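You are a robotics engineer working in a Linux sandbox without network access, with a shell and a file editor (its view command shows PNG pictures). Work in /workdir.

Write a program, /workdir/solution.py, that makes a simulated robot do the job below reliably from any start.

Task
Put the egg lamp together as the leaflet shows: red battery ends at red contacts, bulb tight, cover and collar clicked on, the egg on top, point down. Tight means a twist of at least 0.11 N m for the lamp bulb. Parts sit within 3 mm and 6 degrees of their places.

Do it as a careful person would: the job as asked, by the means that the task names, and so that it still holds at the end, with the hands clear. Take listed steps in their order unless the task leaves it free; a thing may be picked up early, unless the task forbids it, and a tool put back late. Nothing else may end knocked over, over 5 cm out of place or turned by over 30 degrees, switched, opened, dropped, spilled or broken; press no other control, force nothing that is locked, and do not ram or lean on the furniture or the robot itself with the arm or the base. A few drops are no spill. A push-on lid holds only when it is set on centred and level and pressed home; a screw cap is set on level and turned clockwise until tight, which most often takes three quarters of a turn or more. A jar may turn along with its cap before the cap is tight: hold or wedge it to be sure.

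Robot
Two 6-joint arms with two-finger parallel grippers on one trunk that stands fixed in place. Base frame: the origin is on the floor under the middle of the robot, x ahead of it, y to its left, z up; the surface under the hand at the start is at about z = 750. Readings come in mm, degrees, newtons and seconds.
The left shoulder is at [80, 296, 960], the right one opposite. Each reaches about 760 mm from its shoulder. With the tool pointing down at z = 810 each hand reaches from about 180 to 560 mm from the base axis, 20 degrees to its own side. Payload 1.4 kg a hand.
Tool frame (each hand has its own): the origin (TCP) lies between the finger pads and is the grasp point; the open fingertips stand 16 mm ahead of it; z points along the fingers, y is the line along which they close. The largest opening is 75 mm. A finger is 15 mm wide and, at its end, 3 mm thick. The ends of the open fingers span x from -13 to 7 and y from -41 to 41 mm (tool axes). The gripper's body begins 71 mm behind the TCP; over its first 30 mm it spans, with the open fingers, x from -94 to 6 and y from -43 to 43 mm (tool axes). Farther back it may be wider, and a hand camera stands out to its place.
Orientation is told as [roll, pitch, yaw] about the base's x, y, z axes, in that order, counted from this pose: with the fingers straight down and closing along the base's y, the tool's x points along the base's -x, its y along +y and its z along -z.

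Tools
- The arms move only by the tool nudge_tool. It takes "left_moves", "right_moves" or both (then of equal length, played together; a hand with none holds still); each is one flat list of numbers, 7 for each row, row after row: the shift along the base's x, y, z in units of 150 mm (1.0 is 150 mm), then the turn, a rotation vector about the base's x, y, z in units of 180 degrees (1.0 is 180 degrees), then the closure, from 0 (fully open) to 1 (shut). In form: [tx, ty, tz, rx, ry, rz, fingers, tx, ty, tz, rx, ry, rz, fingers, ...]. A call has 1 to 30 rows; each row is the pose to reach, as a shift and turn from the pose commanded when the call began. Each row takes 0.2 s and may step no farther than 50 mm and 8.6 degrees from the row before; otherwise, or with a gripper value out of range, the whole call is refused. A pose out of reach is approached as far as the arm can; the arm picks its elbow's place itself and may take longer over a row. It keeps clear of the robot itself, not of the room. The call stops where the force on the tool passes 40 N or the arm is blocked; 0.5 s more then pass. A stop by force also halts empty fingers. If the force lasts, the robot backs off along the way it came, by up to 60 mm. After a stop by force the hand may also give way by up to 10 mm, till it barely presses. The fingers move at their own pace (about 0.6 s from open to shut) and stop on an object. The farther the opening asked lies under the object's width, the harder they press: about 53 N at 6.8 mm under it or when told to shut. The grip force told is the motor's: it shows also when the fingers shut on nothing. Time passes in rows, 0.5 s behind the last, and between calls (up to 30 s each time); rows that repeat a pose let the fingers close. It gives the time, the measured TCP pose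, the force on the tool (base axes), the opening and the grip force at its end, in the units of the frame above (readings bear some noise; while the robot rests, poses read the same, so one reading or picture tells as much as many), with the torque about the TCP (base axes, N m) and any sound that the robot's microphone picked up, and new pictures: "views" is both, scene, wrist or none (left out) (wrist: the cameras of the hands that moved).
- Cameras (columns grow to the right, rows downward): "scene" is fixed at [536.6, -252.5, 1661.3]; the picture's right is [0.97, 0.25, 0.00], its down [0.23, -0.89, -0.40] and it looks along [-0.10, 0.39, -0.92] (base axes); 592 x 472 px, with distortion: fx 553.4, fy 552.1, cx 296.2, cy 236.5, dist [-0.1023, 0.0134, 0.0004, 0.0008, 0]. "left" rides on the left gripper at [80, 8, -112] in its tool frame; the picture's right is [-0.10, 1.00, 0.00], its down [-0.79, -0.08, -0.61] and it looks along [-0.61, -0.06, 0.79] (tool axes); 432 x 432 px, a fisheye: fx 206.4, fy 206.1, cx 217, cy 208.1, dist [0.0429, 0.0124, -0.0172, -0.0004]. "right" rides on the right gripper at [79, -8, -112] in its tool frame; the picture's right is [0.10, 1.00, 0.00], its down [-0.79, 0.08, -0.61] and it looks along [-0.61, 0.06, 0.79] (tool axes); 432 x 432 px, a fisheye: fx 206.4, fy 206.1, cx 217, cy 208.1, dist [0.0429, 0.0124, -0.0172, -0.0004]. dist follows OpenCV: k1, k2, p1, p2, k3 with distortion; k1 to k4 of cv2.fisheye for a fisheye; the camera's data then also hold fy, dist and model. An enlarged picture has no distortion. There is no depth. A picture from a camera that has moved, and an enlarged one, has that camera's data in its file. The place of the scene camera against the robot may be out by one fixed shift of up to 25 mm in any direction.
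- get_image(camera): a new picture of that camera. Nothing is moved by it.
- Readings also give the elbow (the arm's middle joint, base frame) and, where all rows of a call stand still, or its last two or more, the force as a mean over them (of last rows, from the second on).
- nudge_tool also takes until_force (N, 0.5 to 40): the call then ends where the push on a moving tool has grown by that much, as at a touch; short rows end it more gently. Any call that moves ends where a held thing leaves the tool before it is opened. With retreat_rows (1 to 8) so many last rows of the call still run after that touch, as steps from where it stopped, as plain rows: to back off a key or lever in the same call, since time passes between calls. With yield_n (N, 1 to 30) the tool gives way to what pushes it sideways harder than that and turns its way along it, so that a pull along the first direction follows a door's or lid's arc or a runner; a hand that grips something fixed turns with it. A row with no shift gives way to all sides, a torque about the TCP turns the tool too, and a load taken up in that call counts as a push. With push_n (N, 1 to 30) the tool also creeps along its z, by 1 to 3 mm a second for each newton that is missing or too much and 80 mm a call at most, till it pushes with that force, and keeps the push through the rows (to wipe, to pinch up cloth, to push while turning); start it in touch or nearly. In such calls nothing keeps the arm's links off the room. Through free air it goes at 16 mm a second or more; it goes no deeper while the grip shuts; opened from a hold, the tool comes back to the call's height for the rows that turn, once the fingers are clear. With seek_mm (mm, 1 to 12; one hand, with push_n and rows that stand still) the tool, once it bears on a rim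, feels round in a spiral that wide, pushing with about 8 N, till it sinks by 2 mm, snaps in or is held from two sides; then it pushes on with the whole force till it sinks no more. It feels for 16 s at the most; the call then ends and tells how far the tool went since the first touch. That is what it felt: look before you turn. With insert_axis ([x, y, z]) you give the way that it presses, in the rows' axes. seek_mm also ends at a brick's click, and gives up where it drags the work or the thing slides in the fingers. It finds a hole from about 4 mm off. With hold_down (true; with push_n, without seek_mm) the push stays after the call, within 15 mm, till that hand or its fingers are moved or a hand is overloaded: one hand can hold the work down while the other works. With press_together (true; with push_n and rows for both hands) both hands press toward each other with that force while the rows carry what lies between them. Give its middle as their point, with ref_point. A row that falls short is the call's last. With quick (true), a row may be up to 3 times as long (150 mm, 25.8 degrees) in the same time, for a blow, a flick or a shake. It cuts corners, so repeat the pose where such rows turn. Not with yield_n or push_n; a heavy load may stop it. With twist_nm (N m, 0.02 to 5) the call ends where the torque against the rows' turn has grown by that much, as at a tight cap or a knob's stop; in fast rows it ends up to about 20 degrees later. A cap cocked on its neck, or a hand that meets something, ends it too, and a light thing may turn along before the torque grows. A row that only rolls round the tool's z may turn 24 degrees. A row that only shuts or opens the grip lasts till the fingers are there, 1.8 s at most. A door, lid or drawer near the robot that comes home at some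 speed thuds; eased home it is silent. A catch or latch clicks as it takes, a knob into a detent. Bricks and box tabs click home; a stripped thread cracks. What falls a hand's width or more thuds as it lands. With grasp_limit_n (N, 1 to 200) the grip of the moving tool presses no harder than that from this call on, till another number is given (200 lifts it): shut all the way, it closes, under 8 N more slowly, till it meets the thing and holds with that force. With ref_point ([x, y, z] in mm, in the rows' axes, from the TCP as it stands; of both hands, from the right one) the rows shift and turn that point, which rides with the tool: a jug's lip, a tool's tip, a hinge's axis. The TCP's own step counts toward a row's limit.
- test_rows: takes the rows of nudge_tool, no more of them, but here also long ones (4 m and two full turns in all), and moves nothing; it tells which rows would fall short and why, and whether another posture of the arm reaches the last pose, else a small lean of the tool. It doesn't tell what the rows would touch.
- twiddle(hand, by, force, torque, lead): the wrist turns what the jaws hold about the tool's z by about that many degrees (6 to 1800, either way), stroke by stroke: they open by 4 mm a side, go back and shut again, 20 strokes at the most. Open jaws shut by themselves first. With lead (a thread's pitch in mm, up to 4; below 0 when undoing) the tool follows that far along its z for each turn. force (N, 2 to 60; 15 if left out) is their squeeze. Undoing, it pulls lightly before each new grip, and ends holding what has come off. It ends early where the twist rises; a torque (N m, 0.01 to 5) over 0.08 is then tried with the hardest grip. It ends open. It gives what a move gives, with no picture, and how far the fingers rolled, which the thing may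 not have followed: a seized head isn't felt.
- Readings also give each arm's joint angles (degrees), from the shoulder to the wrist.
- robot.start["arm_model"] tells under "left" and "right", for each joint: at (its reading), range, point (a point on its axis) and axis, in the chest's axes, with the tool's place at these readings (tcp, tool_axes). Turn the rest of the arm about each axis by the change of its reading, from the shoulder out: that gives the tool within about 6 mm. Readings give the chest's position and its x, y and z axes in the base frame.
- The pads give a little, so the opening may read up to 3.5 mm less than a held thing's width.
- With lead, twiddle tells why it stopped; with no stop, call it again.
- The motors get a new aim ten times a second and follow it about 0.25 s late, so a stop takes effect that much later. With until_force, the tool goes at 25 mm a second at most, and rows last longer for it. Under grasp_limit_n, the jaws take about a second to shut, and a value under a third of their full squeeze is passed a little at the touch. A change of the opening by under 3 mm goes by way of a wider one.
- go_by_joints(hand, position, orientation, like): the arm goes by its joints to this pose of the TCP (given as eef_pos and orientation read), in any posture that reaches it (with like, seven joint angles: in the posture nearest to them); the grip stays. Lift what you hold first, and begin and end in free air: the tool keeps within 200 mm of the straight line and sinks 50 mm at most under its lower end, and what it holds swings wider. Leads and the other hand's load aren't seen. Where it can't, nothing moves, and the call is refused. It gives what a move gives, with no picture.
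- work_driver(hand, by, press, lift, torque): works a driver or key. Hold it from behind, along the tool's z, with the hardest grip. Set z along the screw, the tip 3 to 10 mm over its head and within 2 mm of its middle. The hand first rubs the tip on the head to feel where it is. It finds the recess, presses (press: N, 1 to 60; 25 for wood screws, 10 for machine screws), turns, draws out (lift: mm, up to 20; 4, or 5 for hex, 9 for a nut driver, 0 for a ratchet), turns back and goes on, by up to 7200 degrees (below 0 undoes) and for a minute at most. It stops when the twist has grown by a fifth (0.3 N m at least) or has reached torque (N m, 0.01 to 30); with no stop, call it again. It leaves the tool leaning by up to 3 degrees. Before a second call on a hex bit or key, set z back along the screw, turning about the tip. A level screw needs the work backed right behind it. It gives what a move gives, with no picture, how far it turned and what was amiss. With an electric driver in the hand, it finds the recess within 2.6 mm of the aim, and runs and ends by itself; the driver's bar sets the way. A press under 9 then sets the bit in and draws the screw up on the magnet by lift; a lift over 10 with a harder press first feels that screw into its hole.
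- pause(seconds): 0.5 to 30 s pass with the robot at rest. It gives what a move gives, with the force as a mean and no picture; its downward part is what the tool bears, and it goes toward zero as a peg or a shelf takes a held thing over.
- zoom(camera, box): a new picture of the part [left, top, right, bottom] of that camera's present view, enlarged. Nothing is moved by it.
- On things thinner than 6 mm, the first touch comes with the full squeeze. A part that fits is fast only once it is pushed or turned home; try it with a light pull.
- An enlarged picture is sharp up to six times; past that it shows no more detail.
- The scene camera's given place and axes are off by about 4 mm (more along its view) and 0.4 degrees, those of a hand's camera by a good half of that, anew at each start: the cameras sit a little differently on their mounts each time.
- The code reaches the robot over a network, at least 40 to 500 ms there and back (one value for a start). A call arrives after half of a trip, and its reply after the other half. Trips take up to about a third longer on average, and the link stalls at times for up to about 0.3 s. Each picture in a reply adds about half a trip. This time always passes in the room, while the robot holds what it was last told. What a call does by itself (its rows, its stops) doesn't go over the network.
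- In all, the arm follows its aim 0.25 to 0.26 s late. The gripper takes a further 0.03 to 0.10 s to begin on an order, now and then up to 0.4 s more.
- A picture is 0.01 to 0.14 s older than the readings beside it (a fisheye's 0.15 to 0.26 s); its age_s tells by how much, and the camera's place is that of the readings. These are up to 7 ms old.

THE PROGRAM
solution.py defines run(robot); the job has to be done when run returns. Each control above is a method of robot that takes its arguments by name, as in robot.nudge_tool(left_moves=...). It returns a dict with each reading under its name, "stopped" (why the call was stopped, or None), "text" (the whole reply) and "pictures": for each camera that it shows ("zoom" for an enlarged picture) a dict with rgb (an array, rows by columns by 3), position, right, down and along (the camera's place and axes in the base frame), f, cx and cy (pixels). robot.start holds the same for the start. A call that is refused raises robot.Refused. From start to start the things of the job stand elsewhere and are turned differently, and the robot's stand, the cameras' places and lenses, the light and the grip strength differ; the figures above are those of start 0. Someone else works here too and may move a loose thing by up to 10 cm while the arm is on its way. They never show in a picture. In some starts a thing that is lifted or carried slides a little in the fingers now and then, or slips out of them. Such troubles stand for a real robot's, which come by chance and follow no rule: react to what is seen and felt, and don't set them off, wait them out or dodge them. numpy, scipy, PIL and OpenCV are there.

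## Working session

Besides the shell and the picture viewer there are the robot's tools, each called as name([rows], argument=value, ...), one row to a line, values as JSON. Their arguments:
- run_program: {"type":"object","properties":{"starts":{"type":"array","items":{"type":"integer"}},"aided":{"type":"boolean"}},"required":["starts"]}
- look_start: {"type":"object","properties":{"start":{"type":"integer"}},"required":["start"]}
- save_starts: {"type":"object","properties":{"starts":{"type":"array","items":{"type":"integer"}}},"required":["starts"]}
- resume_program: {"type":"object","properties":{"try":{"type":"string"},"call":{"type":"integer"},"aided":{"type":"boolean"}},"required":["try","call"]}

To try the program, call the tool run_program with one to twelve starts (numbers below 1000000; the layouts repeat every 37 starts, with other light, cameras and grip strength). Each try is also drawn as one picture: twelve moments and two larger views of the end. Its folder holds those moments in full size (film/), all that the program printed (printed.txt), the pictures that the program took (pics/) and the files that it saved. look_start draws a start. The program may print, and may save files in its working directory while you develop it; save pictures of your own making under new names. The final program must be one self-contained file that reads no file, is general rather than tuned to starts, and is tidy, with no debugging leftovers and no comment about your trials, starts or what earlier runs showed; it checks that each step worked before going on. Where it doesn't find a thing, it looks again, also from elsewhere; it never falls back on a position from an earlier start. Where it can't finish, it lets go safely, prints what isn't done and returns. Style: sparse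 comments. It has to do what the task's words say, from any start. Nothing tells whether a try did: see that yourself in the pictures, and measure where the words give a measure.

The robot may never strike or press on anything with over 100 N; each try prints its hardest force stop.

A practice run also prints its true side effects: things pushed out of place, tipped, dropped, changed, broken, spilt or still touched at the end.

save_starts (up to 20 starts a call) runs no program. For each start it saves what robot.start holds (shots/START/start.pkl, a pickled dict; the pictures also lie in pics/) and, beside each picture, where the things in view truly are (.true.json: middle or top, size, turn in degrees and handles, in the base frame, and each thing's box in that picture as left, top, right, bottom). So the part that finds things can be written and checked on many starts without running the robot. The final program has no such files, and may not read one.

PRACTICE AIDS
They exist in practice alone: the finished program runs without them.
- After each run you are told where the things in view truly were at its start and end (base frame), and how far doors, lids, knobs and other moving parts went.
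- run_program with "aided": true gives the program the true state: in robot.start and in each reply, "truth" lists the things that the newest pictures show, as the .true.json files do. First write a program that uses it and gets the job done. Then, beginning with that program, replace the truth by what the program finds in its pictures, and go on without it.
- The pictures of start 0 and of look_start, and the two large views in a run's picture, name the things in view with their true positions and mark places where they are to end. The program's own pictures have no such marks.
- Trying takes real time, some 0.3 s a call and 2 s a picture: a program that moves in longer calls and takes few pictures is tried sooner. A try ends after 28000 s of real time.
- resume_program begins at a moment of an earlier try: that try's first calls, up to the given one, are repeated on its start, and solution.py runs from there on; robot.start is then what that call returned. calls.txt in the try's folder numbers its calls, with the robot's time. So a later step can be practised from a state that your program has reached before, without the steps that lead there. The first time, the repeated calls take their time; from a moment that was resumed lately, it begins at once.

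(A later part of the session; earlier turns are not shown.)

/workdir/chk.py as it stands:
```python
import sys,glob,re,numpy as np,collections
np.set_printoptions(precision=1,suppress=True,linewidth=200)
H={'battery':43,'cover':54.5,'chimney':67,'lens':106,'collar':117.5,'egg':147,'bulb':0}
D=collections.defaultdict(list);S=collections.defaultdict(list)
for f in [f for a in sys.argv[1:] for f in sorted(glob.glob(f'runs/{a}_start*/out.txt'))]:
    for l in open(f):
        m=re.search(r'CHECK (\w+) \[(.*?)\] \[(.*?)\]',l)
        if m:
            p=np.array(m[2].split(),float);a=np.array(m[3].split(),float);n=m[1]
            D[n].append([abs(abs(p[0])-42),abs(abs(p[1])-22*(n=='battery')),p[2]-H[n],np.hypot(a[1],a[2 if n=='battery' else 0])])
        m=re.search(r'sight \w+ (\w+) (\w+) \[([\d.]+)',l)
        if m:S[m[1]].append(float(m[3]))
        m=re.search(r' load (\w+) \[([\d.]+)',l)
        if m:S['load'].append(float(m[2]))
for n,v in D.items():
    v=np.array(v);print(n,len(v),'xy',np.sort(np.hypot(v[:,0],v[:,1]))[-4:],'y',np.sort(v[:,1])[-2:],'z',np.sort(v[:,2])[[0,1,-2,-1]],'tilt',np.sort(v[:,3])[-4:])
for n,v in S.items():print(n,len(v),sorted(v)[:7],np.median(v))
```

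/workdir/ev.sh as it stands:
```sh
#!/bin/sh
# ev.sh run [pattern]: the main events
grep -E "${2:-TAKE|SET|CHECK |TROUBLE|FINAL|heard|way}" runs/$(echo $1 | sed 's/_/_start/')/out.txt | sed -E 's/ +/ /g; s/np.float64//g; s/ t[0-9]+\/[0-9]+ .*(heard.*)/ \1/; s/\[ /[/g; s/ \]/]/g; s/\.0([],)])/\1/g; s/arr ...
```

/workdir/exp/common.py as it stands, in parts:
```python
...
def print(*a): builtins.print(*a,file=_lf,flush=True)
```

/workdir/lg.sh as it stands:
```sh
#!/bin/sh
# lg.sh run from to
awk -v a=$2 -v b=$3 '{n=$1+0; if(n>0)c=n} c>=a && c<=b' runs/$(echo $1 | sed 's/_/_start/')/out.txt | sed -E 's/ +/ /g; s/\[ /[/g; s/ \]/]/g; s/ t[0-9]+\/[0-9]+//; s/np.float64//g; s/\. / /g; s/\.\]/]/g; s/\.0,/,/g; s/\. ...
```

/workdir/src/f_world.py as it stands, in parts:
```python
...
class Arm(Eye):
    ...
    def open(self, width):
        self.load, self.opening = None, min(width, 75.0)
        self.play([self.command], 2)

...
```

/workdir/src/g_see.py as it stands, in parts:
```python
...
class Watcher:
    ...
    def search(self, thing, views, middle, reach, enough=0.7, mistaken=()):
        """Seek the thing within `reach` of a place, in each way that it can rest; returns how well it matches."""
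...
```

run_program(starts=[2,5,7,9,10,11,15,16,17,19], aided=true)

```text
start 2: the program ran to its end; ended at 963 s after 431 calls; force stops 0; side effects: none; picture: runs/014_start2/film.png
truly, at the start (base frame, mm): egg lamp base middle [540.0, -84.0, 774.0], turned 56.0 degrees; battery middle [269.0, 98.0, 774.0], turned -44.0 degrees; battery middle [311.0, 141.0, 774.0], turned -44.0 degrees; lamp chimney middle [405.0, 287.0, 797.0], turned -91.0 degrees; lens middle [458.0, 163.0, 769.0], turned 112.0 degrees; white duck egg middle [383.0, -56.0, 789.0], turned 161.0 degrees; battery cover middle [319.0, 224.0, 783.0], turned -129.0 degrees; lamp bulb middle [372.0, 28.0, 784.0], turned 149.0 degrees; rubber collar middle [471.0, 48.0, 769.0], turned 115.0 degrees; lamp parts board middle [408.0, 127.0, 765.0], turned -44.0 degrees
truly, at the end (base frame, mm): egg lamp base middle [499.0, -142.0, 774.0], turned 115.0 degrees; lamp chimney middle [481.0, -104.0, 817.0], turned -166.0 degrees; lens middle [480.0, -103.0, 856.0], turned 110.0 degrees; white duck egg middle [481.0, -104.0, 897.0], turned 133.0 degrees; battery cover middle [517.0, -180.0, 804.0], turned -65.0 degrees; rubber collar middle [481.0, -104.0, 868.0], turned 96.0 degrees; lamp parts board middle [408.0, 127.0, 765.0], turned -44.0 degrees; wide aluminium pot middle [151.0, 840.0, 838.0], turned -45.0 degrees
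truly, parts that move: kitchen scale tare button slides from 0 (shut) to 2 (open) mm: -0 at the start, -0 to -0 on the way, -0 at the end; timer dial turns from 0 (shut) to 355 (open) degrees: 0 at the start, 0 to 0 on the way, 0 at the end

start 5: the program ran to its end; ended at 743 s after 318 calls; force stops 0; side effects: none; picture: runs/014_start5/film.png
truly, at the start (base frame, mm): egg lamp base middle [652.0, -78.0, 774.0], turned 128.0 degrees; battery middle [314.0, 67.0, 774.0], turned -34.0 degrees; battery middle [347.0, 117.0, 774.0], turned -34.0 degrees; lamp chimney middle [508.0, 169.0, 797.0], turned 62.0 degrees; lens middle [451.0, 101.0, 769.0], turned 143.0 degrees; white duck egg middle [434.0, -78.0, 781.0], turned 107.0 degrees; battery cover middle [343.0, 226.0, 782.0], turned -91.0 degrees; lamp bulb middle [412.0, 39.0, 784.0], turned 38.0 degrees; rubber collar middle [550.0, 69.0, 769.0], turned -31.0 degrees; lamp parts board middle [446.0, 120.0, 765.0], turned -34.0 degrees
truly, at the end (base frame, mm): egg lamp base middle [549.0, -168.0, 774.0], turned 135.0 degrees; lamp chimney middle [520.0, -138.0, 817.0], turned 14.0 degrees; lens middle [520.0, -139.0, 856.0], turned 118.0 degrees; white duck egg middle [520.0, -138.0, 897.0], turned 97.0 degrees; battery cover middle [579.0, -197.0, 804.0], turned 135.0 degrees; rubber collar middle [520.0, -138.0, 868.0], turned -38.0 degrees; boiled egg middle [201.0, 689.0, 851.0], turned -171.0 degrees; boiled egg middle [155.0, 692.0, 860.0], turned -56.0 degrees; boiled egg middle [181.0, 728.0, 857.0], turned -151.0 degrees; boiled egg middle [140.0, 746.0, 850.0], turned -52.0 degrees; boiled egg middle [61.0, 710.0, 848.0], turned 171.0 degrees; boiled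 egg middle [178.0, 770.0, 848.0], turned 10.0 degrees; partly peeled egg middle [230.0, 807.0, 884.0], turned 32.0 degrees; boiled egg middle [103.0, 777.0, 850.0], turned 30.0 degrees; wide aluminium pot middle [186.0, 804.0, 838.0], turned -45.0 degrees; speckled boiled egg middle [290.0, 850.0, 860.0], turned 127.0 degrees
truly, parts that move: timer dial turns from 0 (shut) to 355 (open) degrees: 0 at the start, 0 to 0 on the way, 0 at the end; kitchen scale tare button slides from 0 (shut) to 2 (open) mm: -0 at the start, -0 to -0 on the way, -0 at the end

start 7: the program ran to its end; ended at 989 s after 416 calls; force stops 0; side effects: none; picture: runs/014_start7/film.png
truly, at the start (base frame, mm): egg lamp base middle [653.0, -72.0, 774.0], turned -102.0 degrees; battery middle [257.0, 42.0, 774.0], turned -47.0 degrees; battery middle [301.0, 83.0, 774.0], turned -47.0 degrees; lamp chimney middle [530.0, 84.0, 797.0], turned -33.0 degrees; lens middle [361.0, 38.0, 769.0], turned 60.0 degrees; white duck egg middle [378.0, -63.0, 790.0], turned -47.0 degrees; battery cover middle [374.0, 251.0, 781.0], turned 20.0 degrees; lamp bulb middle [323.0, -36.0, 784.0], turned -35.0 degrees; rubber collar middle [448.0, 1.0, 769.0], turned -47.0 degrees; lamp parts board middle [397.0, 63.0, 765.0], turned -47.0 degrees; egg lamp leaflet middle [732.0, 234.0, 883.0], turned -54.0 degrees
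truly, at the end (base frame, mm): egg lamp base middle [508.0, -154.0, 774.0], turned -144.0 degrees; battery middle [555.0, -147.0, 793.0], turned 36.0 degrees; battery middle [528.0, -112.0, 793.0], turned -144.0 degrees; lamp chimney middle [474.0, -180.0, 817.0], turned -50.0 degrees; lens middle [474.0, -179.0, 856.0], turned 32.0 degrees; white duck egg middle [479.0, -178.0, 897.0], turned -74.0 degrees; battery cover middle [542.0, -130.0, 804.0], turned 36.0 degrees; lamp bulb middle [475.0, -179.0, 808.0], turned 113.0 degrees; rubber collar middle [474.0, -180.0, 868.0], turned -70.0 degrees; boiled egg middle [165.0, 654.0, 851.0], turned -171.0 degrees; boiled egg middle [189.0, 703.0, 857.0], turned 115.0 degrees; boiled egg middle [146.0, 692.0, 857.0], turned -151.0 degrees; partly peeled egg middle [194.0, 772.0, 884.0], turned 32.0 degrees; wide aluminium pot middle [151.0, 769.0, 838.0], turned -45.0 degrees; speckled boiled egg middle [254.0, 815.0, 860.0], turned 127.0 degrees
truly, parts that move: timer dial turns from 0 (shut) to 355 (open) degrees: 0 at the start, 0 to 0 on the way, 0 at the end; kitchen scale tare button slides from 0 (shut) to 2 (open) mm: -0 at the start, -0 to -0 on the way, -0 at the end
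FAILED the egg is not to be found

start 9: the program ran to its end; ended at 960 s after 381 calls; force stops 0; side effects: none; picture: runs/014_start9/film.png
truly, at the start (base frame, mm): egg lamp base middle [682.0, -31.0, 774.0], turned 18.0 degrees; battery middle [313.0, 81.0, 774.0], turned -37.0 degrees; battery middle [348.0, 129.0, 774.0], turned -37.0 degrees; lamp chimney middle [551.0, 182.0, 797.0], turned 49.0 degrees; lens middle [424.0, 148.0, 769.0], turned -113.0 degrees; white duck egg middle [436.0, -53.0, 789.0], turned 57.0 degrees; battery cover middle [351.0, 237.0, 782.0], turned 33.0 degrees; lamp bulb middle [405.0, 0.0, 784.0], turned 30.0 degrees; rubber collar middle [508.0, 46.0, 769.0], turned -108.0 degrees; lamp parts board middle [447.0, 128.0, 765.0], turned -37.0 degrees
truly, at the end (base frame, mm): egg lamp base middle [521.0, -176.0, 774.0], turned 125.0 degrees; battery middle [529.0, -224.0, 793.0], turned -55.0 degrees; battery middle [564.0, -197.0, 793.0], turned 125.0 degrees; lamp chimney middle [498.0, -142.0, 817.0], turned 4.0 degrees; lens middle [497.0, -142.0, 856.0], turned -141.0 degrees; white duck egg middle [498.0, -142.0, 897.0], turned 38.0 degrees; battery cover middle [546.0, -211.0, 804.0], turned -55.0 degrees; lamp bulb middle [497.0, -142.0, 808.0], turned -165.0 degrees; rubber collar middle [498.0, -142.0, 868.0], turned -103.0 degrees; boiled egg middle [201.0, 689.0, 851.0], turned -171.0 degrees; boiled egg middle [255.0, 706.0, 847.0], turned 60.0 degrees; boiled egg middle [155.0, 692.0, 860.0], turned -56.0 degrees; boiled egg middle [181.0, 728.0, 857.0], turned -151.0 degrees; boiled egg middle [225.0, 738.0, 857.0], turned 115.0 degrees; partly peeled egg middle [230.0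, 807.0, 884.0], turned 32.0 degrees; wide aluminium pot middle [186.0, 804.0, 838.0], turned -45.0 degrees
truly, parts that move: timer dial turns from 0 (shut) to 355 (open) degrees: 0 at the start, 0 to 0 on the way, 0 at the end; kitchen scale tare button slides from 0 (shut) to 2 (open) mm: -0 at the start, -0 to -0 on the way, -0 at the end

start 10: the program ran to its end; ended at 1034 s after 441 calls; force stops 0; side effects: none; picture: runs/014_start10/film.png
truly, at the start (base frame, mm): egg lamp base middle [668.0, -84.0, 774.0], turned -134.0 degrees; battery middle [318.0, 113.0, 774.0], turned -59.0 degrees; battery middle [370.0, 144.0, 774.0], turned -59.0 degrees; lamp chimney middle [574.0, 79.0, 797.0], turned -59.0 degrees; lens middle [517.0, 120.0, 769.0], turned -149.0 degrees; white duck egg middle [412.0, -56.0, 789.0], turned 138.0 degrees; battery cover middle [405.0, 252.0, 781.0], turned -26.0 degrees; lamp bulb middle [319.0, 46.0, 784.0], turned -156.0 degrees; rubber collar middle [496.0, 33.0, 769.0], turned -59.0 degrees; lamp parts board middle [460.0, 104.0, 765.0], turned -59.0 degrees; egg lamp leaflet middle [761.0, 289.0, 883.0], turned -44.0 degrees
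truly, at the end (base frame, mm): egg lamp base middle [533.0, -166.0, 774.0], turned 130.0 degrees; lamp chimney middle [506.0, -134.0, 817.0], turned -70.0 degrees; lens middle [505.0, -135.0, 856.0], turned -172.0 degrees; white duck egg middle [506.0, -134.0, 897.0], turned 130.0 degrees; battery cover middle [560.0, -198.0, 804.0], turned -50.0 degrees; rubber collar middle [506.0, -134.0, 868.0], turned -74.0 degrees; partly peeled egg middle [230.0, 807.0, 884.0], turned 32.0 degrees; wide aluminium pot middle [186.0, 804.0, 838.0], turned -45.0 degrees
truly, parts that move: timer dial turns from 0 (shut) to 355 (open) degrees: 0 at the start, 0 to 0 on the way, 0 at the end; kitchen scale tare button slides from 0 (shut) to 2 (open) mm: -0 at the start, -0 to -0 on the way, -0 at the end

start 11: the program ran to its end; ended at 1115 s after 460 calls; force stops 0; side effects: none; picture: runs/014_start11/film.png
truly, at the start (base frame, mm): egg lamp base middle [643.0, -142.0, 774.0], turned -108.0 degrees; battery middle [319.0, 24.0, 774.0], turned -42.0 degrees; battery middle [359.0, 69.0, 774.0], turned -42.0 degrees; lamp chimney middle [600.0, 91.0, 797.0], turned -147.0 degrees; lens middle [521.0, 129.0, 769.0], turned 53.0 degrees; white duck egg middle [413.0, -106.0, 789.0], turned 152.0 degrees; battery cover middle [430.0, 177.0, 784.0], turned -63.0 degrees; lamp bulb middle [387.0, -27.0, 784.0], turned -42.0 degrees; rubber collar middle [513.0, 2.0, 769.0], turned -42.0 degrees; lamp parts board middle [457.0, 59.0, 765.0], turned -42.0 degrees
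truly, at the end (base frame, mm): egg lamp base middle [533.0, -179.0, 774.0], turned -135.0 degrees; lamp chimney middle [503.0, -208.0, 825.0], turned -103.0 degrees; lens middle [434.0, -8.0, 769.0], turned 35.0 degrees; white duck egg middle [413.0, -106.0, 789.0], turned 152.0 degrees; battery cover middle [563.0, -149.0, 804.0], turned -135.0 degrees; lamp bulb middle [503.0, -208.0, 808.0], turned 99.0 degrees; rubber collar middle [513.0, 2.0, 769.0], turned -42.0 degrees; boiled egg middle [155.0, 621.0, 860.0], turned -56.0 degrees; boiled egg middle [181.0, 657.0, 857.0], turned -151.0 degrees; boiled egg middle [140.0, 676.0, 850.0], turned -52.0 degrees; partly peeled egg middle [229.0, 737.0, 884.0], turned 32.0 degrees; boiled egg middle [61.0, 640.0, 848.0], turned 171.0 degrees; wide aluminium pot middle [186.0, 734.0, 838.0], turned -45.0 degrees; speckled boiled egg middle [289.0, 779.0, 860.0], turned 127.0 degrees
truly, parts that move: timer dial turns from 0 (shut) to 355 (open) degrees: 0 at the start, 0 to 0 on the way, 0 at the end; kitchen scale tare button slides from 0 (shut) to 2 (open) mm: -0 at the start, -0 to -0 on the way, -0 at the end
FAILED the lens does not go into its place

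start 15: the program ran to its end; ended at 815 s after 364 calls; force stops 0; side effects: none; picture: runs/014_start15/film.png
truly, at the start (base frame, mm): egg lamp base middle [591.0, -92.0, 774.0], turned 47.0 degrees; battery middle [301.0, 29.0, 774.0], turned -41.0 degrees; battery middle [340.0, 74.0, 774.0], turned -41.0 degrees; lamp chimney middle [580.0, 99.0, 797.0], turned 55.0 degrees; lens middle [515.0, 148.0, 769.0], turned -9.0 degrees; white duck egg middle [433.0, -62.0, 790.0], turned -41.0 degrees; battery cover middle [374.0, 223.0, 781.0], turned 85.0 degrees; lamp bulb middle [344.0, -50.0, 784.0], turned -161.0 degrees; rubber collar middle [491.0, 66.0, 769.0], turned -35.0 degrees; lamp parts board middle [438.0, 66.0, 765.0], turned -41.0 degrees
truly, at the end (base frame, mm): egg lamp base middle [516.0, -208.0, 774.0], turned 134.0 degrees; lamp chimney middle [487.0, -177.0, 817.0], turned 11.0 degrees; lens middle [487.0, -177.0, 856.0], turned -15.0 degrees; white duck egg middle [488.0, -177.0, 897.0], turned -59.0 degrees; battery cover middle [545.0, -238.0, 804.0], turned -46.0 degrees; rubber collar middle [487.0, -177.0, 868.0], turned -28.0 degrees; partly peeled egg middle [194.0, 772.0, 884.0], turned 32.0 degrees; wide aluminium pot middle [151.0, 769.0, 838.0], turned -45.0 degrees; speckled boiled egg middle [254.0, 815.0, 860.0], turned 127.0 degrees
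truly, parts that move: kitchen scale tare button slides from 0 (shut) to 2 (open) mm: -0 at the start, -0 to -0 on the way, -0 at the end; timer dial turns from 0 (shut) to 355 (open) degrees: 0 at the start, 0 to 0 on the way, 0 at the end

start 16: the program ran to its end; ended at 934 s after 443 calls; force stops 0; side effects: none; picture: runs/014_start16/film.png
truly, at the start (base frame, mm): egg lamp base middle [602.0, -1.0, 774.0], turned 71.0 degrees; battery middle [283.0, 144.0, 774.0], turned -36.0 degrees; battery middle [319.0, 193.0, 774.0], turned -36.0 degrees; lamp chimney middle [541.0, 235.0, 797.0], turned 177.0 degrees; lens middle [473.0, 286.0, 769.0], turned 139.0 degrees; white duck egg middle [422.0, 64.0, 790.0], turned -36.0 degrees; battery cover middle [363.0, 358.0, 782.0], turned 122.0 degrees; lamp bulb middle [331.0, 88.0, 784.0], turned 4.0 degrees; rubber collar middle [478.0, 141.0, 769.0], turned -36.0 degrees; lamp parts board middle [417.0, 192.0, 765.0], turned -36.0 degrees; egg lamp leaflet middle [744.0, 378.0, 883.0], turned -46.0 degrees
truly, at the end (base frame, mm): egg lamp base middle [504.0, -74.0, 774.0], turned 133.0 degrees; lamp chimney middle [475.0, -44.0, 817.0], turned 134.0 degrees; lens middle [475.0, -44.0, 856.0], turned 81.0 degrees; white duck egg middle [475.0, -43.0, 897.0], turned -173.0 degrees; battery cover middle [533.0, -105.0, 804.0], turned 133.0 degrees; rubber collar middle [475.0, -44.0, 868.0], turned -52.0 degrees; lamp parts board middle [417.0, 192.0, 765.0], turned -36.0 degrees
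truly, parts that move: kitchen scale tare button slides from 0 (shut) to 2 (open) mm: -0 at the start, -0 to -0 on the way, -0 at the end; timer dial turns from 0 (shut) to 355 (open) degrees: 0 at the start, 0 to 0 on the way, 0 at the end

start 17: the program ran to its end; ended at 781 s after 361 calls; force stops 0; side effects: none; picture: runs/014_start17/film.png
truly, at the start (base frame, mm): egg lamp base middle [679.0, -50.0, 774.0], turned 162.0 degrees; battery middle [288.0, 77.0, 774.0], turned -48.0 degrees; battery middle [333.0, 117.0, 774.0], turned -48.0 degrees; lamp chimney middle [553.0, 107.0, 797.0], turned -164.0 degrees; lens middle [465.0, 145.0, 769.0], turned 95.0 degrees; white duck egg middle [410.0, -79.0, 789.0], turned -98.0 degrees; battery cover middle [382.0, 268.0, 781.0], turned 177.0 degrees; lamp bulb middle [350.0, 18.0, 784.0], turned -48.0 degrees; rubber collar middle [440.0, 45.0, 769.0], turned 105.0 degrees; lamp parts board middle [429.0, 95.0, 765.0], turned -48.0 degrees
truly, at the end (base frame, mm): egg lamp base middle [533.0, -154.0, 774.0], turned 139.0 degrees; lamp chimney middle [502.0, -127.0, 817.0], turned 145.0 degrees; lens middle [502.0, -127.0, 856.0], turned 85.0 degrees; white duck egg middle [502.0, -126.0, 897.0], turned -128.0 degrees; battery cover middle [565.0, -181.0, 804.0], turned 139.0 degrees; rubber collar middle [502.0, -127.0, 868.0], turned 100.0 degrees; partly peeled egg middle [230.0, 807.0, 884.0], turned 32.0 degrees; wide aluminium pot middle [186.0, 804.0, 838.0], turned -45.0 degrees; speckled boiled egg middle [290.0, 850.0, 860.0], turned 127.0 degrees; lamp parts board middle [429.0, 95.0, 765.0], turned -48.0 degrees
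truly, parts that move: timer dial turns from 0 (shut) to 355 (open) degrees: 0 at the start, 0 to 0 on the way, 0 at the end; kitchen scale tare button slides from 0 (shut) to 2 (open) mm: -0 at the start, -0 to -0 on the way, -0 at the end

start 19: the program ran to its end; ended at 1159 s after 489 calls; force stops 0; side effects: none; picture: runs/014_start19/film.png
truly, at the start (base frame, mm): egg lamp base middle [608.0, -43.0, 774.0], turned 166.0 degrees; battery middle [249.0, 72.0, 774.0], turned -45.0 degrees; battery middle [292.0, 115.0, 774.0], turned -45.0 degrees; lamp chimney middle [523.0, 91.0, 797.0], turned 179.0 degrees; lens middle [381.0, 121.0, 769.0], turned 94.0 degrees; white duck egg middle [371.0, -89.0, 789.0], turned 42.0 degrees; battery cover middle [328.0, 232.0, 783.0], turned -99.0 degrees; lamp bulb middle [329.0, 31.0, 784.0], turned -123.0 degrees; rubber collar middle [442.0, 39.0, 769.0], turned -45.0 degrees; lamp parts board middle [389.0, 99.0, 765.0], turned -45.0 degrees; egg lamp leaflet middle [655.0, 270.0, 883.0], turned -57.0 degrees
truly, at the end (base frame, mm): egg lamp base middle [491.0, -177.0, 774.0], turned 138.0 degrees; lamp chimney middle [459.0, -149.0, 817.0], turned 136.0 degrees; lens middle [459.0, -150.0, 856.0], turned 68.0 degrees; white duck egg middle [460.0, -150.0, 897.0], turned 39.0 degrees; battery cover middle [522.0, -205.0, 804.0], turned 138.0 degrees; lamp bulb middle [459.0, -149.0, 808.0], turned -26.0 degrees; rubber collar middle [459.0, -149.0, 868.0], turned -53.0 degrees; boiled egg middle [154.0, 738.0, 857.0], turned 115.0 degrees; boiled egg middle [110.0, 728.0, 857.0], turned -151.0 degrees; boiled egg middle [200.0, 759.0, 853.0], turned 164.0 degrees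; boiled egg middle [270.0, 786.0, 840.0], turned -44.0 degrees; boiled egg middle [228.0, 797.0, 850.0], turned -144.0 degrees; boiled egg middle [154.0, 784.0, 848.0], turned 141.0 degrees; boiled egg middle [69.0, 746.0, 850.0], turned -52.0 degrees; boiled egg middle [107.0, 770.0, 848.0], turned 10.0 degrees; partly peeled egg middle [158.0, 807.0, 884.0], turned 32.0 degrees
truly, parts that move: timer dial turns from 0 (shut) to 355 (open) degrees: 0 at the start, 0 to 0 on the way, 0 at the end; kitchen scale tare button slides from 0 (shut) to 2 (open) mm: -0 at the start, -0 to -0 on the way, -0 at the end
```

```bash
cd /workdir && cp -r src tmp/src_014 && for s in 2 5 7 9 10 11 15 16 17 19; do echo "== $s"; ./ev.sh 014_$s 'TROUBLE [^d]|DROP|FAILED|FINAL egg|thud|pop|crack' 100 | tr '\n' ';'; echo; done; python3 chk.py 014
```

```text
== 2
 44 DROP battery [273.2 77.3 845.9]; 64 TROUBLE the battery is not to be found; 102 DROP battery [295.9 129.5 862.1];103 heard: thud; 120 TROUBLE the battery has moved; 195 DROP bulb [357.4 17.3 848.3]; 323 DROP lens [447. 158.2 871.2];324 heard: thud; 388 DROP egg [465.9 -113.3 920.5]; 398 TROUBLE stopped in row 9 (right hand): the held thing left the tool; the commanded pose is now ;FINAL egg [([42, 0.3, 147], 0, 18)];
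== 5
 238 DROP lens [464.9 75.7 892.7];239 heard: thud;FINAL egg [([41.7, -0.7, 147], 0, -38)];
== 7
 86 DROP cover [415.9 103.4 835.2]; 133 DROP bulb [326.7 -47.3 879.6]; 275 DROP collar [456. -9.1 898.5];276 heard: thud; 316 DROP egg [482.1 -190.3 921.3]; 336 TROUBLE the egg is not to be found; 360 TROUBLE the egg is not to be found; 374 TROUBLE the egg is not to be found; 388 TROUBLE the egg is not to be found; 400 TROUBLE the egg is not to be found;FAILED the egg is not to be found;FINAL egg [([37.6, 2.4, 147], 63, 70)];
== 9
 67 DROP battery [316.2 81.5 860.4]; 172 DROP bulb [450.8 -47.8 879.9]; 188 TROUBLE row 3 steps farther than a row can; nothing moved;FINAL egg [([41, -0.7, 147], 0, -87)];
== 10
 71 DROP battery [551.6 -222.8 827.1]; 96 DROP battery [350.9 85.3 832.]; 118 DROP lens [437.9 68.9 817.9]; 134 TROUBLE the battery is not to be found; 191 DROP cover [431.1 196.7 812.3]; 319 DROP chimney [584.1 68.6 896.];320 heard: thud; 383 DROP collar [496.1 14.6 909.8];384 heard: thud;FINAL egg [([41.9, 0.1, 147], 1, 0)];
== 11
 113 DROP bulb [402. -68.3 865.1]; 214 DROP chimney [511.5 35.3 854.]; 306 TROUBLE the lens does not go into its place; 330 TROUBLE the lens does not go into its place; 354 TROUBLE the lens does not go into its place; 377 TROUBLE the lens does not go into its place; 399 TROUBLE the lens does not go into its place; 422 TROUBLE the lens does not go into its place;FAILED the lens does not go into its place;FINAL egg [([33.2, -136.5, 39], 0, -73)];
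== 15
 203 DROP chimney [568.6 117.3 844.4]; 267 DROP lens [523.9 82.3 900.9]; 305 TROUBLE the lens is not to be found; 348 DROP egg [474.6 -157.7 919.5];FINAL egg [([41.7, -1.4, 147], 3, 167)];
== 16
 98 DROP cover [367.4 364.9 887.8];99 heard: thud; 162 DROP bulb [370.5 78.9 868.3]; 331 TROUBLE the lens does not go into its place; 364 DROP collar [489.3 129.9 908.8];365 heard: thud; 406 DROP egg [425.7 73.1 927.8];407 heard: thud;FINAL egg [([42.4, 0.1, 147], 2, 54)];
== 17
 248 DROP lens [443.6 150.5 890.7];249 heard: thud; 318 DROP egg [498.8 -104.3 922.]; 328 TROUBLE stopped in row 6 (right hand): the held thing left the tool; the commanded pose is now ;FINAL egg [([41.8, -0.8, 147], 1, 93)];
== 19
 44 DROP battery [336.2 44.9 852.1]; 80 TROUBLE the battery does not sit right; 119 DROP battery [307.7 121. 833.8]; 136 TROUBLE the battery has moved; 186 TROUBLE row 2 steps farther than a row can; nothing moved; 198 DROP bulb [391.7 18.3 805.6]; 214 TROUBLE the bulb has moved; 219 TROUBLE row 2 steps farther than a row can; nothing moved; 377 DROP collar [462.9 -30.6 909.6];378 heard: thud; 418 TROUBLE the collar does not go into its place; 440 TROUBLE the collar does not go into its place; 471 DROP egg [479. -145.9 921.8];FINAL egg [([41.1, 0.7, 147], 2, -99)];
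battery 22 xy [4.8 5.1 7.7 8.2] y [2.  2.2] z [-1.6 -1.6  5.5  5.6] tilt [4.5 4.9 5.  5.4]
cover 10 xy [1.1 1.2 1.2 1.4] y [1.2 1.3] z [0.3 0.4 1.1 1.1] tilt [0.5 0.5 0.8 1.5]
bulb 62 xy [0.8 0.9 0.9 2.1] y [0.8 0.9] z [57.3 57.9 65.4 65.7] tilt [3.5 3.8 4.6 6.1]
chimney 10 xy [0.9 1.1 1.1 1.6] y [0.7 0.9] z [-3.2 -0.6  0.7  3.9] tilt [1.4 1.4 2.1 5.7]
lens 12 xy [3.2 3.8 3.8 3.8] y [3.3 3.3] z [-2.5 -1.3  0.8  0.8] tilt [0.7 7.1 7.1 7.1]
collar 9 xy [0.8 0.8 1.  1. ] y [0.9 1. ] z [-0.1 -0.1  0.7  0.8] tilt [0.3 0.4 0.5 1.3]
egg 14 xy [2.5 2.5 2.5 2.5] y [2.4 2.5] z [-0.7  0.   2.3  2.3] tilt [ 9.   9.  13.4 19.4]
board 132 [0.57, 0.58, 0.59, 0.59, 0.61, 0.61, 0.62] 0.72
base 493 [0.0, 0.0, 0.55, 0.56, 0.57, 0.57, 0.57] 0.81
battery 81 [0.07, 0.57, 0.64, 0.65, 0.66, 0.67, 0.67] 0.81
load 363 [0.48, 0.48, 0.49, 0.55, 0.57, 0.58, 0.6] 0.86
lens 42 [0.6, 0.74, 0.81, 0.82, 0.82, 0.85, 0.85] 0.89
cover 44 [0.62, 0.63, 0.64, 0.65, 0.66, 0.67, 0.67] 0.805
bulb 206 [0.56, 0.63, 0.68, 0.69, 0.73, 0.75, 0.76] 0.92
chimney 40 [0.52, 0.65, 0.66, 0.67, 0.74, 0.75, 0.76] 0.83
collar 35 [0.78, 0.8, 0.8, 0.83, 0.85, 0.85, 0.85] 0.89
egg 38 [0.26, 0.33, 0.34, 0.65, 0.77, 0.77, 0.78] 0.91
```

```bash
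cd /workdir && ./ev.sh 014_7 'egg' 170 | tail -32 | head -24; ./ev.sh 014_11 'chimney' 170 | tail -22
```

```text
 358 search egg 0.0 [0.52, 0.51, 0.47] d[4.2 1.2 -15.2 0.2 0.3 2.4] |err [0.2 -0.2 0.] tilt 9.0 true [479, -178, 897] t63 y-74.0
 360 search egg 0.0 [0.55, 0.46, 0.42] d[2.4 -7.3 -8.3 0.5 -0. -0.8] |err [0.2 -0.2 0.] tilt 9.0 true [479, -178, 897] t63 y-74.0
 360 TROUBLE the egg is not to be found
 362 REFIND egg nofit |err [0.2 -0.2 0.] tilt 9.0 true [479, -178, 897] t63 y-74.0
 366 search egg 0.5322345870550456 [0.53, 0.48, 0.39] d[0.4 -0.1 4.8 0.5 0.6 3.7] |err [-149.4 4.5 -120.2] tilt 76.7 true [479, -178, 897] t63 y-74.0
 368 search egg 0.0 [0.16, 0.16, 0.16] d[-0.4 0.9 -2.5 0.4 0. -4.6] |err [-149.4 4.5 -120.2] tilt 76.7 true [479, -178, 897] t63 y-74.0
 368 search egg 0.0 [0.39, 0.39, 0.37] d[2. 4.5 -9.5 -0.6 0.3 -0.1] |err [0.2 -0.2 0.] tilt 9.0 true [479, -178, 897] t63 y-74.0
 370 search egg 0.0 [0.5, 0.47, 0.46] d[3.9 0.1 -14.7 0.1 0.2 3.4] |err [0.2 -0.2 0.] tilt 9.0 true [479, -178, 897] t63 y-74.0
 372 search egg 0.0 [0.48, 0.46, 0.46] d[3. 4. -11.8 0.3 0. 1.] |err [0.2 -0.2 0.] tilt 9.0 true [479, -178, 897] t63 y-74.0
 374 search egg 0.0 [0.51, 0.45, 0.41] d[1. -6.9 -6.7 0.5 -0.1 -0.9] |err [0.2 -0.2 0.] tilt 9.0 true [479, -178, 897] t63 y-74.0
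 374 TROUBLE the egg is not to be found
 376 REFIND egg nofit |err [0.2 -0.2 0.] tilt 9.0 true [479, -178, 897] t63 y-74.0
 380 search egg 0.48209414015562174 [0.54, 0.48, 0.38] d[0.8 -0.2 7.4 1. 0.7 2.] |err [-150.1 3.4 -127.9] tilt 75.8 true [479, -178, 897] t63 y-74.0
 382 search egg 0.0 [0.18, 0.16, 0.15] d[1.4 -3.4 1.4 -0.2 -0.8 -1.] |err [-150.1 3.4 -127.9] tilt 75.8 true [479, -178, 897] t63 y-74.0
 382 search egg 0.0 [0.4, 0.38, 0.36] d[1.1 1.2 -2.8 0.6 0.9 -9.9] |err [0.2 -0.2 0.] tilt 9.0 true [479, -178, 897] t63 y-74.0
 384 search egg 0.0 [0.54, 0.42, 0.41] d[3.4 1.2 -13.7 0.2 0.2 2.3] |err [0.2 -0.2 0.] tilt 9.0 true [479, -178, 897] t63 y-74.0
 386 search egg 0.0 [0.49, 0.47, 0.46] d[4.5 0.6 -15.8 0.1 0.2 3.3] |err [0.2 -0.2 0.] tilt 9.0 true [479, -178, 897] t63 y-74.0
 388 search egg 0.0 [0.56, 0.45, 0.44] d[1.6 -7.9 -8.1 0.6 -0. -1.] |err [0.2 -0.2 0.] tilt 9.0 true [479, -178, 897] t63 y-74.0
 388 TROUBLE the egg is not to be found
 390 REFIND egg nofit |err [0.2 -0.2 0.] tilt 9.0 true [479, -178, 897] t63 y-74.0
 394 search egg 0.0 [0.49, 0.48, 0.38] d[1.7 -0.4 10.6 0.5 0.6 1.5] |err [0.2 -0.2 0.] tilt 9.0 true [479, -178, 897] t63 y-74.0
 396 search egg 0.0 [0.57, 0.49, 0.46] d[8.7 -3.3 -8. 0.4 0.2 -0.2] |err [0.2 -0.2 0.] tilt 9.0 true [479, -178, 897] t63 y-74.0
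 398 search egg 0.0 [0.49, 0.49, 0.47] d[5. -1.1 -9.4 0.2 0. 0.5] |err [0.2 -0.2 0.] tilt 9.0 true [479, -178, 897] t63 y-74.0
 400 search egg 0.0 [0.51, 0.46, 0.36] d[3.9 -7.4 -9. 0.4 0. -0.7] |err [0.2 -0.2 0.] tilt 9.0 true [479, -178, 897] t63 y-74.0
 24 search chimney 0.6798564035863304 [0.68, 0.68, 0.53] d[-1.8 -0.1 -1.9 -1.7 2.2 9.1] |err [0.2 -2. -1.9] tilt 2.7 true [600, 91, 797] t0 y-147.0
 27 search chimney 0.9139373245957927 [0.91, 0.7, 0.5] d[-2.1 0.4 -0.4 0.2 0. -0.1] |err [3.1 -1.6 -0.4] tilt 0.2 true [600, 91, 797] t0 y-147.0
 206 TAKE chimney left 54 cost 1.2 lean 30 tilt 30 72
 208 sight left chimney True [0.84, 0.84, 0.84] d[-1.1 1. 0.8 0.1 -0. -0.3] |err [2.2 -0.9 0.3] tilt 0.3 true [600, 91, 797] t0 y-147.0
 210 sight left chimney True [0.87, 0.87, 0.87] d[-0.3 0.4 -0.2 -0.1 -0.1 0.1] |err [1.9 -0.6 0.1] tilt 0.2 true [600, 91, 797] t0 y-147.0
 214 DROP chimney [511.5 35.3 854.]
 221 REFIND chimney nofit |err [-70.3 -42.7 38.7] tilt 0.2 true [598, 91, 817] t1 y-147.0
 225 search chimney 0.0 [0.49, 0.45, 0.45] d[5.6 -6.6 -15.7 3.9 2.7 -1.] |err [-39.3 -46.7 71.7] tilt 0.2 true [567, 95, 784] t90 y159.0
 227 search chimney 0.7649007365716645 [0.76, 0.46, 0.31] d[1. 1.3 0.7 2.3 3.1 9.2] |err [1.7 -0.4 1.7] tilt 89.3 true [567, 95, 784] t90 y159.0
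 229 search chimney 0.9352453505503888 [0.94, 0.93, 0.93] d[1.4 -4. -0. 0.1 -0.6 -6.6] |err [3.1 0.6 1.] tilt 90.3 true [567, 95, 784] t90 y159.0
 229 TAKE chimney right 54 cost 3.9 lean 50 tilt 41 72
 232 sight right chimney True [0.65, 0.47, 0.38] d[-2.1 1.2 1. -0. -0.1 -0.1] |err [1.3 1.7 1.9] tilt 90.3 true [567, 95, 784] t90 y159.0
 234 sight right chimney True [0.67, 0.66, 0.41] d[-1. 0.9 0. 0. -0. 0.1] |err [0.4 2.5 1.9] tilt 90.3 true [567, 95, 784] t90 y159.0
 253 SET chimney at [40.4 -0.3 67.3] want [42. 0. 67.]
 257 sight right chimney True [0.52, 0.51, 0.51] d[-0.7 -0.4 3.3 -0.7 0.5 0.4] |err [-1.6 -2.2 -4.1] tilt 0.6 true [503, -208, 825] t180 y-99.0
 257 CHECK chimney [41. -0.5 70.9] [-0.7 -0.2 57.3] TRUE [([41.7, -0.7, 75], 180, 36)]
CHECKPOINT chimney 257
FINAL chimney [([41.7, -0.7, 75], 180, 32)]
```

```bash
cd /workdir && ./lg.sh 014_16 306 320 175; ./ev.sh 014_16 'SET lens|TAKE lens|CHECK chim' 170; echo; ./ev.sh 014_19 'TAKE collar|SET collar|CHECK lens|CHECK chim|search collar' 170; ./lg.sh 014_19 398 412 175
```

```text
 306 sight left lens True [0.93] d[3.2 1.3 -1.9 0.8 -1.2 0.2] |err [3.3 2.1 -0.3] tilt 0.3 true [473, 286, 769] t0 y139.0
307 l 8 at [472.6 293 788.9] q [2 32 109 17 95 20] lag [-2.5 -1.4 1.6 -0.3 0.4 -0.3] F [-0.8, -0.4, 0.3] w 64.8 0.0 
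 308 sight left lens True [0.91] d[-0.2 0.7 0.4 0.1 -0.1 -0.4] |err [3.1 2.7 -0] tilt 0.3 true [473, 286, 769] t0 y139.0
309 l 1 at [474.1 293.5 788.4] q [2 32 109 17 96 20] lag [-1 -0.9 1.2 -0.1 0.2 -0.1] F [-1.1, -0.7, 0.5] w 45.5 20.9 {'grasp_limit_n': 25} 
310 l 4 at [473.1 293.6 806.2] q [2 30 108 20 95 20] lag [-2.1 -0.8 -0.1 -0.2 0.2 -0.1] F [0.6, 0, -1.8] w 45.5 20.6 
 311 load True [0.88] d[-0.5 -0.2 0.9 -0.3 -0.1 -0.1] in hand [-0.1 0 20.2] [-19.2 0.1 -54] |err [4.3 1.7 0.3] tilt 0.4 true [472, 286, 787] t0 y139.0
313 l 32 at [475.9 -32.3 896.5] q [40 54 44 60 89 1] lag [-1.7 0.8 -1.7 0.4 0.4 0.3] F [2.1, -2, 0] w 45.5 21.4 
 314 load True [0.91] d[-0.2 0.2 0.1 0.3 0.1 0] in hand [0.2 0 20.1] [-19.4 -0 -53.9] |err [6.1 -1.8 1.5] tilt 0.8 true [471, -43, 876] t1 y81.0
 314 sight left base True [0.85, 0.85, 0.85] d[2.2 0.1 1.9 0.1 -0.2 0.3] |err [6 -2 0.6] tilt 0.1 true [504, -74, 774] t0 y133.0
315 l 2 at [477.4 -34 891.8] q [40 54 44 59 89 1] lag [-1.4 -0.6 0.7 0.3 0.5 0.1] F [0.6, 0.1, -0.2] w 45.5 21.3 
 316 load True [0.92] d[-0 -0 -0 0 -0 0] in hand [0.2 0 20.1] [-19.4 -0.1 -53.9] |err [6.2 -1.8 -0.7] tilt 0.5 true [473, -45, 874] t1 y81.0
 316 sight left base True [0.85, 0.85, 0.85] d[-0.1 0.1 -0.4 0.1 -0 0] |err [5.8 -2 0.6] tilt 0.1 true [504, -74, 774] t0 y133.0
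317 l 1 at [476.9 -32.7 887.7] q [40 54 46 58 89 1] lag [-1.7 0.7 -1.5 0.5 0.5 0.2] F [2.3, -1.7, -0.8] w 45.5 21.1 
318 l 4 at [476.1 -33.1 883.9] q [40 53 49 56 89 1] lag [-2.6 0.3 4.8 0.1 0.2 0] F [0.2, -1.5, 7.9] w 45.5 21.0 
319 l 4 at [478 -34.4 899.2] q [40 54 44 59 89 1] lag [-0.7 -1 1.2 -0.1 -0.1 0] F [-2, 2.3, -0.7] w 45.5 20.3 
 320 load True [0.89] d[-0.1 -0 -0 0.2 0.4 0] in hand [0.3 -0 20.1] [-19.9 0.1 -53.7] |err [5.5 -2.4 -0.3] tilt 0.3 true [474, -45, 881] t0 y81.0
 320 sight left base True [0.85, 0.85, 0.85] d[-0.2 0.2 -0.3 0.1 -0 0] |err [5.6 -1.8 0.6] tilt 0.1 true [504, -74, 774] t0 y133.0
 302 CHECK chimney [42.5 0.7 67.7] [-0.1 -0.1 57.3] TRUE [([41.7, 0.7, 67], 0, 0)]
 304 TAKE lens left 47 cost 0.3 lean 20 tilt 19 65
 349 SET lens at [42.6 1.1 104.7] want [42. 0. 106.]

 24 search collar 0.8119620439941673 [0.81] d[-2. -0.2 0.8 0.1 0.3 -8.5] |err [-0.2 -0.3 0.8] tilt 0.3 true [442, 39, 769] t0 y-45.0
 337 CHECK chimney [42.5 0.3 67.7] [-1.4 0.2 57.3] TRUE [([41.1, 0.7, 67], 0, -1)]
 366 CHECK lens [41.7 -1.1 105.3] [0.2 -0.1 57.3] TRUE [([41.8, -0.1, 106], 0, -70)]
 368 TAKE collar right 56 cost 0.9 lean 10 tilt 10 74
 389 search collar 0.6501772433903806 [0.65] d[-0. 1.6 6.2 6.1 -7. -0.5] |err [4.4 1.5 2.2] tilt 9.2 true [453, -47, 765] t9 y-52.0
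 391 search collar 0.6222856657510621 [0.62] d[0.1 0.6 3.9 6.6 4.2 0.4] |err [4.4 2.1 -0.1] tilt 7.9 true [453, -47, 765] t9 y-52.0
 391 TAKE collar right 56 cost 0.4 lean 20 tilt 12 74
 456 SET collar at [42. -0. 118.5] want [42. 0. 117.5]
398 r 4 at [473.5 -44.9 795.5] q [42 59 61 64 102 -76] lag [0.4 -0.4 -1.2 -0.1 -0.2 -0.2] F [2, 1.1, -0.7] w 55.0 22.3 
 399 load True [0.92] d[-0.9 1.3 1.4 -0.8 0.9 0.2] in hand [-4.5 0.2 9.5] [19.7 -1.4 -53.8] |err [0.9 0.9 2.4] tilt 10.0 true [453, -48, 783] t10 y-53.0
400 r 22 at [480.1 -145.9 901.7] q [34 36 80 64 111 -81] lag [-2.1 1.1 0.8 0.4 0.1 -0.1] F [-0.8, -0.2, 0] w 55.0 22.1 
 401 load True [0.83] d[0.1 -0 -0.4 -0.1 0 0] in hand [-4.6 0.1 9.9] [19.6 -1.5 -53.8] |err [3.2 -0.2 -0.1] tilt 0.3 true [459, -149, 891] t0 y-55.0
 401 sight right base True [0.83, 0.83, 0.83] d[-1.3 -0.4 -0.4 0.2 0.1 0.4] |err [3.7 -0.8 0.4] tilt 0.1 true [491, -177, 774] t0 y138.0
402 r 2 at [480.1 -145.5 895.6] q [34 37 81 63 111 -81] lag [-0.9 2.3 1.3 0.2 -0.1 -0.3] F [0.4, -0.2, 1.3] w 55.0 22.0 
 403 load True [0.86] d[-0.1 0.1 -0.1 0.2 0.3 0] in hand [-4.7 0.1 9.9] [19.8 -1.7 -53.7] |err [3.2 0.3 0.5] tilt 0.5 true [459, -149, 884] t0 y-55.0
 403 sight right base True [0.83, 0.83, 0.83] d[-0.4 0.2 0 0.1 0 0] |err [3.3 -0.7 0.4] tilt 0.1 true [491, -177, 774] t0 y138.0
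404 r 1 at [478.5 -146.3 891.2] q [34 37 82 62 111 -81] lag [-2.1 1.4 -1.2 0.2 0.4 -0.2] F [0.5, 1, 0.2] w 55.0 22.4 
405 r 4 at [480.8 -147.6 887.9] q [34 37 83 60 113 -81] lag [0 0.1 5.5 -0.4 -0.6 -0.1] F [-1.3, 1, 6.1] w 55.0 22.1 
406 r 4 at [480.2 -149.1 900.7] q [34 36 82 63 112 -81] lag [-0.5 -1.3 -0.7 -0.3 -0.3 -0.2] F [0.4, 0.2, 0.6] w 55.0 22.0 
 407 load True [0.86] d[-0 0.1 0.1 -0 -0.2 0] in hand [-4.7 0.1 9.8] [19.7 -1.5 -53.8] |err [3.4 -0.3 0.9] tilt 0.6 true [459, -152, 889] t1 y-54.0
 407 sight right base True [0.82, 0.82, 0.82] d[0.3 -0.4 0.4 0.1 -0 -0] |err [3.5 -1.2 0.4] tilt 0.1 true [491, -177, 774] t0 y138.0
408 r 2 at [479.8 -149.2 896.4] q [34 36 82 62 112 -81] lag [-0.6 -1.9 2.2 -0.4 -0.5 -0.1] F [-0.2, 0.6, -0.3] w 55.0 21.8 
 409 load True [0.86] d[0 -0 0 -0 -0.1 0] in hand [-4.7 0.1 9.8] [19.6 -1.4 -53.8] |err [3.9 -0.6 0.3] tilt 0.7 true [458, -152, 885] t1 y-54.0
 409 sight right base True [0.83, 0.83, 0.83] d[-0.1 0 -0.2 0.1 -0 0] |err [3.4 -1.2 0.4] tilt 0.1 true [491, -177, 774] t0 y138.0
410 r 1 at [480.3 -148.3 894.1] q [34 36 82 62 112 -81] lag [0.1 -1.1 1.8 0 -0.2 -0.2] F [-1.4, -1.3, 0.1] w 55.0 22.3 
411 r 4 at [482 -148 888.1] q [34 37 82 61 112 -81] lag [1.7 -0.8 5.8 -0.1 -0.5 -0.3] F [-1.4, -0.1, 4.2] w 55.0 22.1 
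412 r 4 at [480.5 -148.5 899.8] q [34 36 81 63 112 -81] lag [0.4 -1.2 -1.4 -0.3 0 -0.2] F [0.5, 0, -0.7] w 55.0 22.1 
```

```bash
cd /workdir && cat > ins.py <<'E'
# attempts per insertion, and the force while sinking
import sys,glob,re,collections,numpy as np
D=collections.defaultdict(list)
for f in [f for a in sys.argv[1:] for f in sorted(glob.glob(f'runs/{a}_start*/out.txt'))]:
    k=0;F=[]
    for l in open(f):
        if 'TAKE' in l:k=0;F=[]
        if ' load ' in l:k+=1
        m=re.search(r'lag \[(.*?)\] F \[(.*?)\]',l)
        if m:F.append((np.array(m[1].split(),float),float(m[2].split(',')[2])))
        m=re.search(r'SET (\w+) at .*want \[(.*?)\]',l)
        if m and abs(abs(float(m[2].split()[0]))-42)<.01:D[m[1]].append(f'{(k-1)//2}:{F[-2][1]:.0f}/{F[-1][1]:.0f}'.replace('1:',''))
for n,v in D.items():print(n,*v)
E
python3 ins.py 012 014; ./lg.sh 014_16 320 350 150 | grep -E " l 4 at|load" | sed -E 's/q \[[^]]*\]//; s/in hand.*\|//; s/ w .*//' | head -40
```

```text
battery -1/-0 -0/-0 -0/-0 1/-0 0/1 1/0 -0/1 0/-0 0/0 -0/1 -0/-0 -0/3 -0/-0 0/4 -0/-1 -0/-1 0/0 0/2 0/3 -0/2 -0/2 0/-1 -1/-0 4:-1/0 -0/1 -1/4 -1/0 -1/0 1/0 -0/0 -0/1 0/1 0/0 1/0 -1/1 -1/0 0/3 -1/0 -0/-0 0/2 -1/3 0/1 -0/1 -1/0 -0/2 -0/3
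cover -0/4 0/2 -0/6 1/2 1/5 0/5 0/2 1/1 -0/4 0/2 -0/2 2/2 0/3 -0/2 0/-0 0/2 1/4 -1/5 1/2 0/2 0/6
bulb -0/3 -0/1 1/6 0/2 1/6 0/4 1/2 1/5 0/3 2/5 0/-0 0/4 1/4 1/4 0/3 -0/4 1/2 0/3 -0/1 -0/5 0/3
chimney 0/5 -1/3 0/0 -1/1 0/2 0/8 -1/4 0/6 -0/4 -0/2 0/1 2:1/2 1/3 1/0 0/3 -1/4 -0/7 1/5 1/3 -1/1
lens -0/3 -0/6 2/9 0/6 1/1 0/2 1/4 1/0 -1/1 -0/3 1/4 1/2 5:0/4 0/2 2:1/5 1/1 0/2 0/2 -0/3
collar -1/2 0/2 1/5 1/6 -0/4 1/2 1/3 -0/2 -0/7 0/1 1/1 0/3 -1/4 1/2 8:1/1 1/3 -1/4 0/3 -0/2
egg -0/2 -0/6 -0/5 -0/4 0/5 -0/5 -0/5 -0/7 -1/1 -0/4 -0/5 0/1 0/4 -0/2 -0/4 -1/1 1/2
 320 load True [0.89] d[-0.1 -0 -0 0.2 0.4 0] err [5.5 -2.4 -0.3] tilt 0.3 true [474, -45, 881] t0 y81.0
 322 load True [0.91] d[-0.1 0.1 0.1 0.1 0 0] err [5.4 -2.6 0.4] tilt 0.6 true [473, -44, 870] t1 y81.0
324 l 4 at [476.4 -33.6 883.8]  lag [-2.9 0.9 4.8 0.2 0.4 0.1] F [1.2, -0.8, 7.5]
325 l 4 at [477.7 -35.5 900.2]  lag [-1.6 -1 2.3 -0.1 0 -0] F [-1.7, 1.2, -1]
 326 load True [0.91] d[0 -0.1 -0.1 -0 0.2 0.1] err [5.6 -2.6 -1.3] tilt 0.3 true [474, -46, 883] t0 y81.0
 328 load True [0.88] d[-0.2 0.2 0.2 0.1 0.1 0] err [5.4 -2 1.3] tilt 1.0 true [470, -43, 869] t1 y81.0
330 l 4 at [474.9 -33 883.6]  lag [-2.3 0.2 4.9 -0 0.3 0.2] F [0.9, -0.6, 7.1]
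331 l 4 at [475.9 -34 899.1]  lag [-1.3 -0.8 1.4 -0.3 0 0.2] F [-1.8, 1.4, -1.1]
 338 load True [0.91] d[0.1 -0.1 -0.1 0.1 0 0.1] err [6.3 -2.2 -0.9] tilt 0.1 true [474, -46, 881] t0 y81.0
 340 load True [0.88] d[0.1 -0 0 -0.1 -0 0.1] err [6.6 -1 0.4] tilt 0.5 true [472, -44, 869] t1 y81.0
342 l 4 at [477.1 -32 883.3]  lag [-2.1 0.2 4.5 -0.1 0.3 0.2] F [0.9, -0.5, 7.8]
343 l 4 at [479.1 -32.8 898]  lag [-0 -0.6 0.3 -0.4 -0.1 0.2] F [-1.9, 1.5, -1.4]
 344 load True [0.91] d[-0.2 0.1 0.1 0.4 0.7 0.1] err [7 -1.4 -1] tilt 0.6 true [474, -45, 881] t0 y81.0
 346 load True [0.88] d[-0.2 0.1 0.2 -0 0.1 0] err [6.2 -1.7 1.5] tilt 0.9 true [473, -43, 869] t1 y81.0
348 l 4 at [478.5 -33.2 876.3]  lag [-1.2 0.5 -2.3 0.1 0.7 -0] F [2.4, -1.7, 0.5]
```

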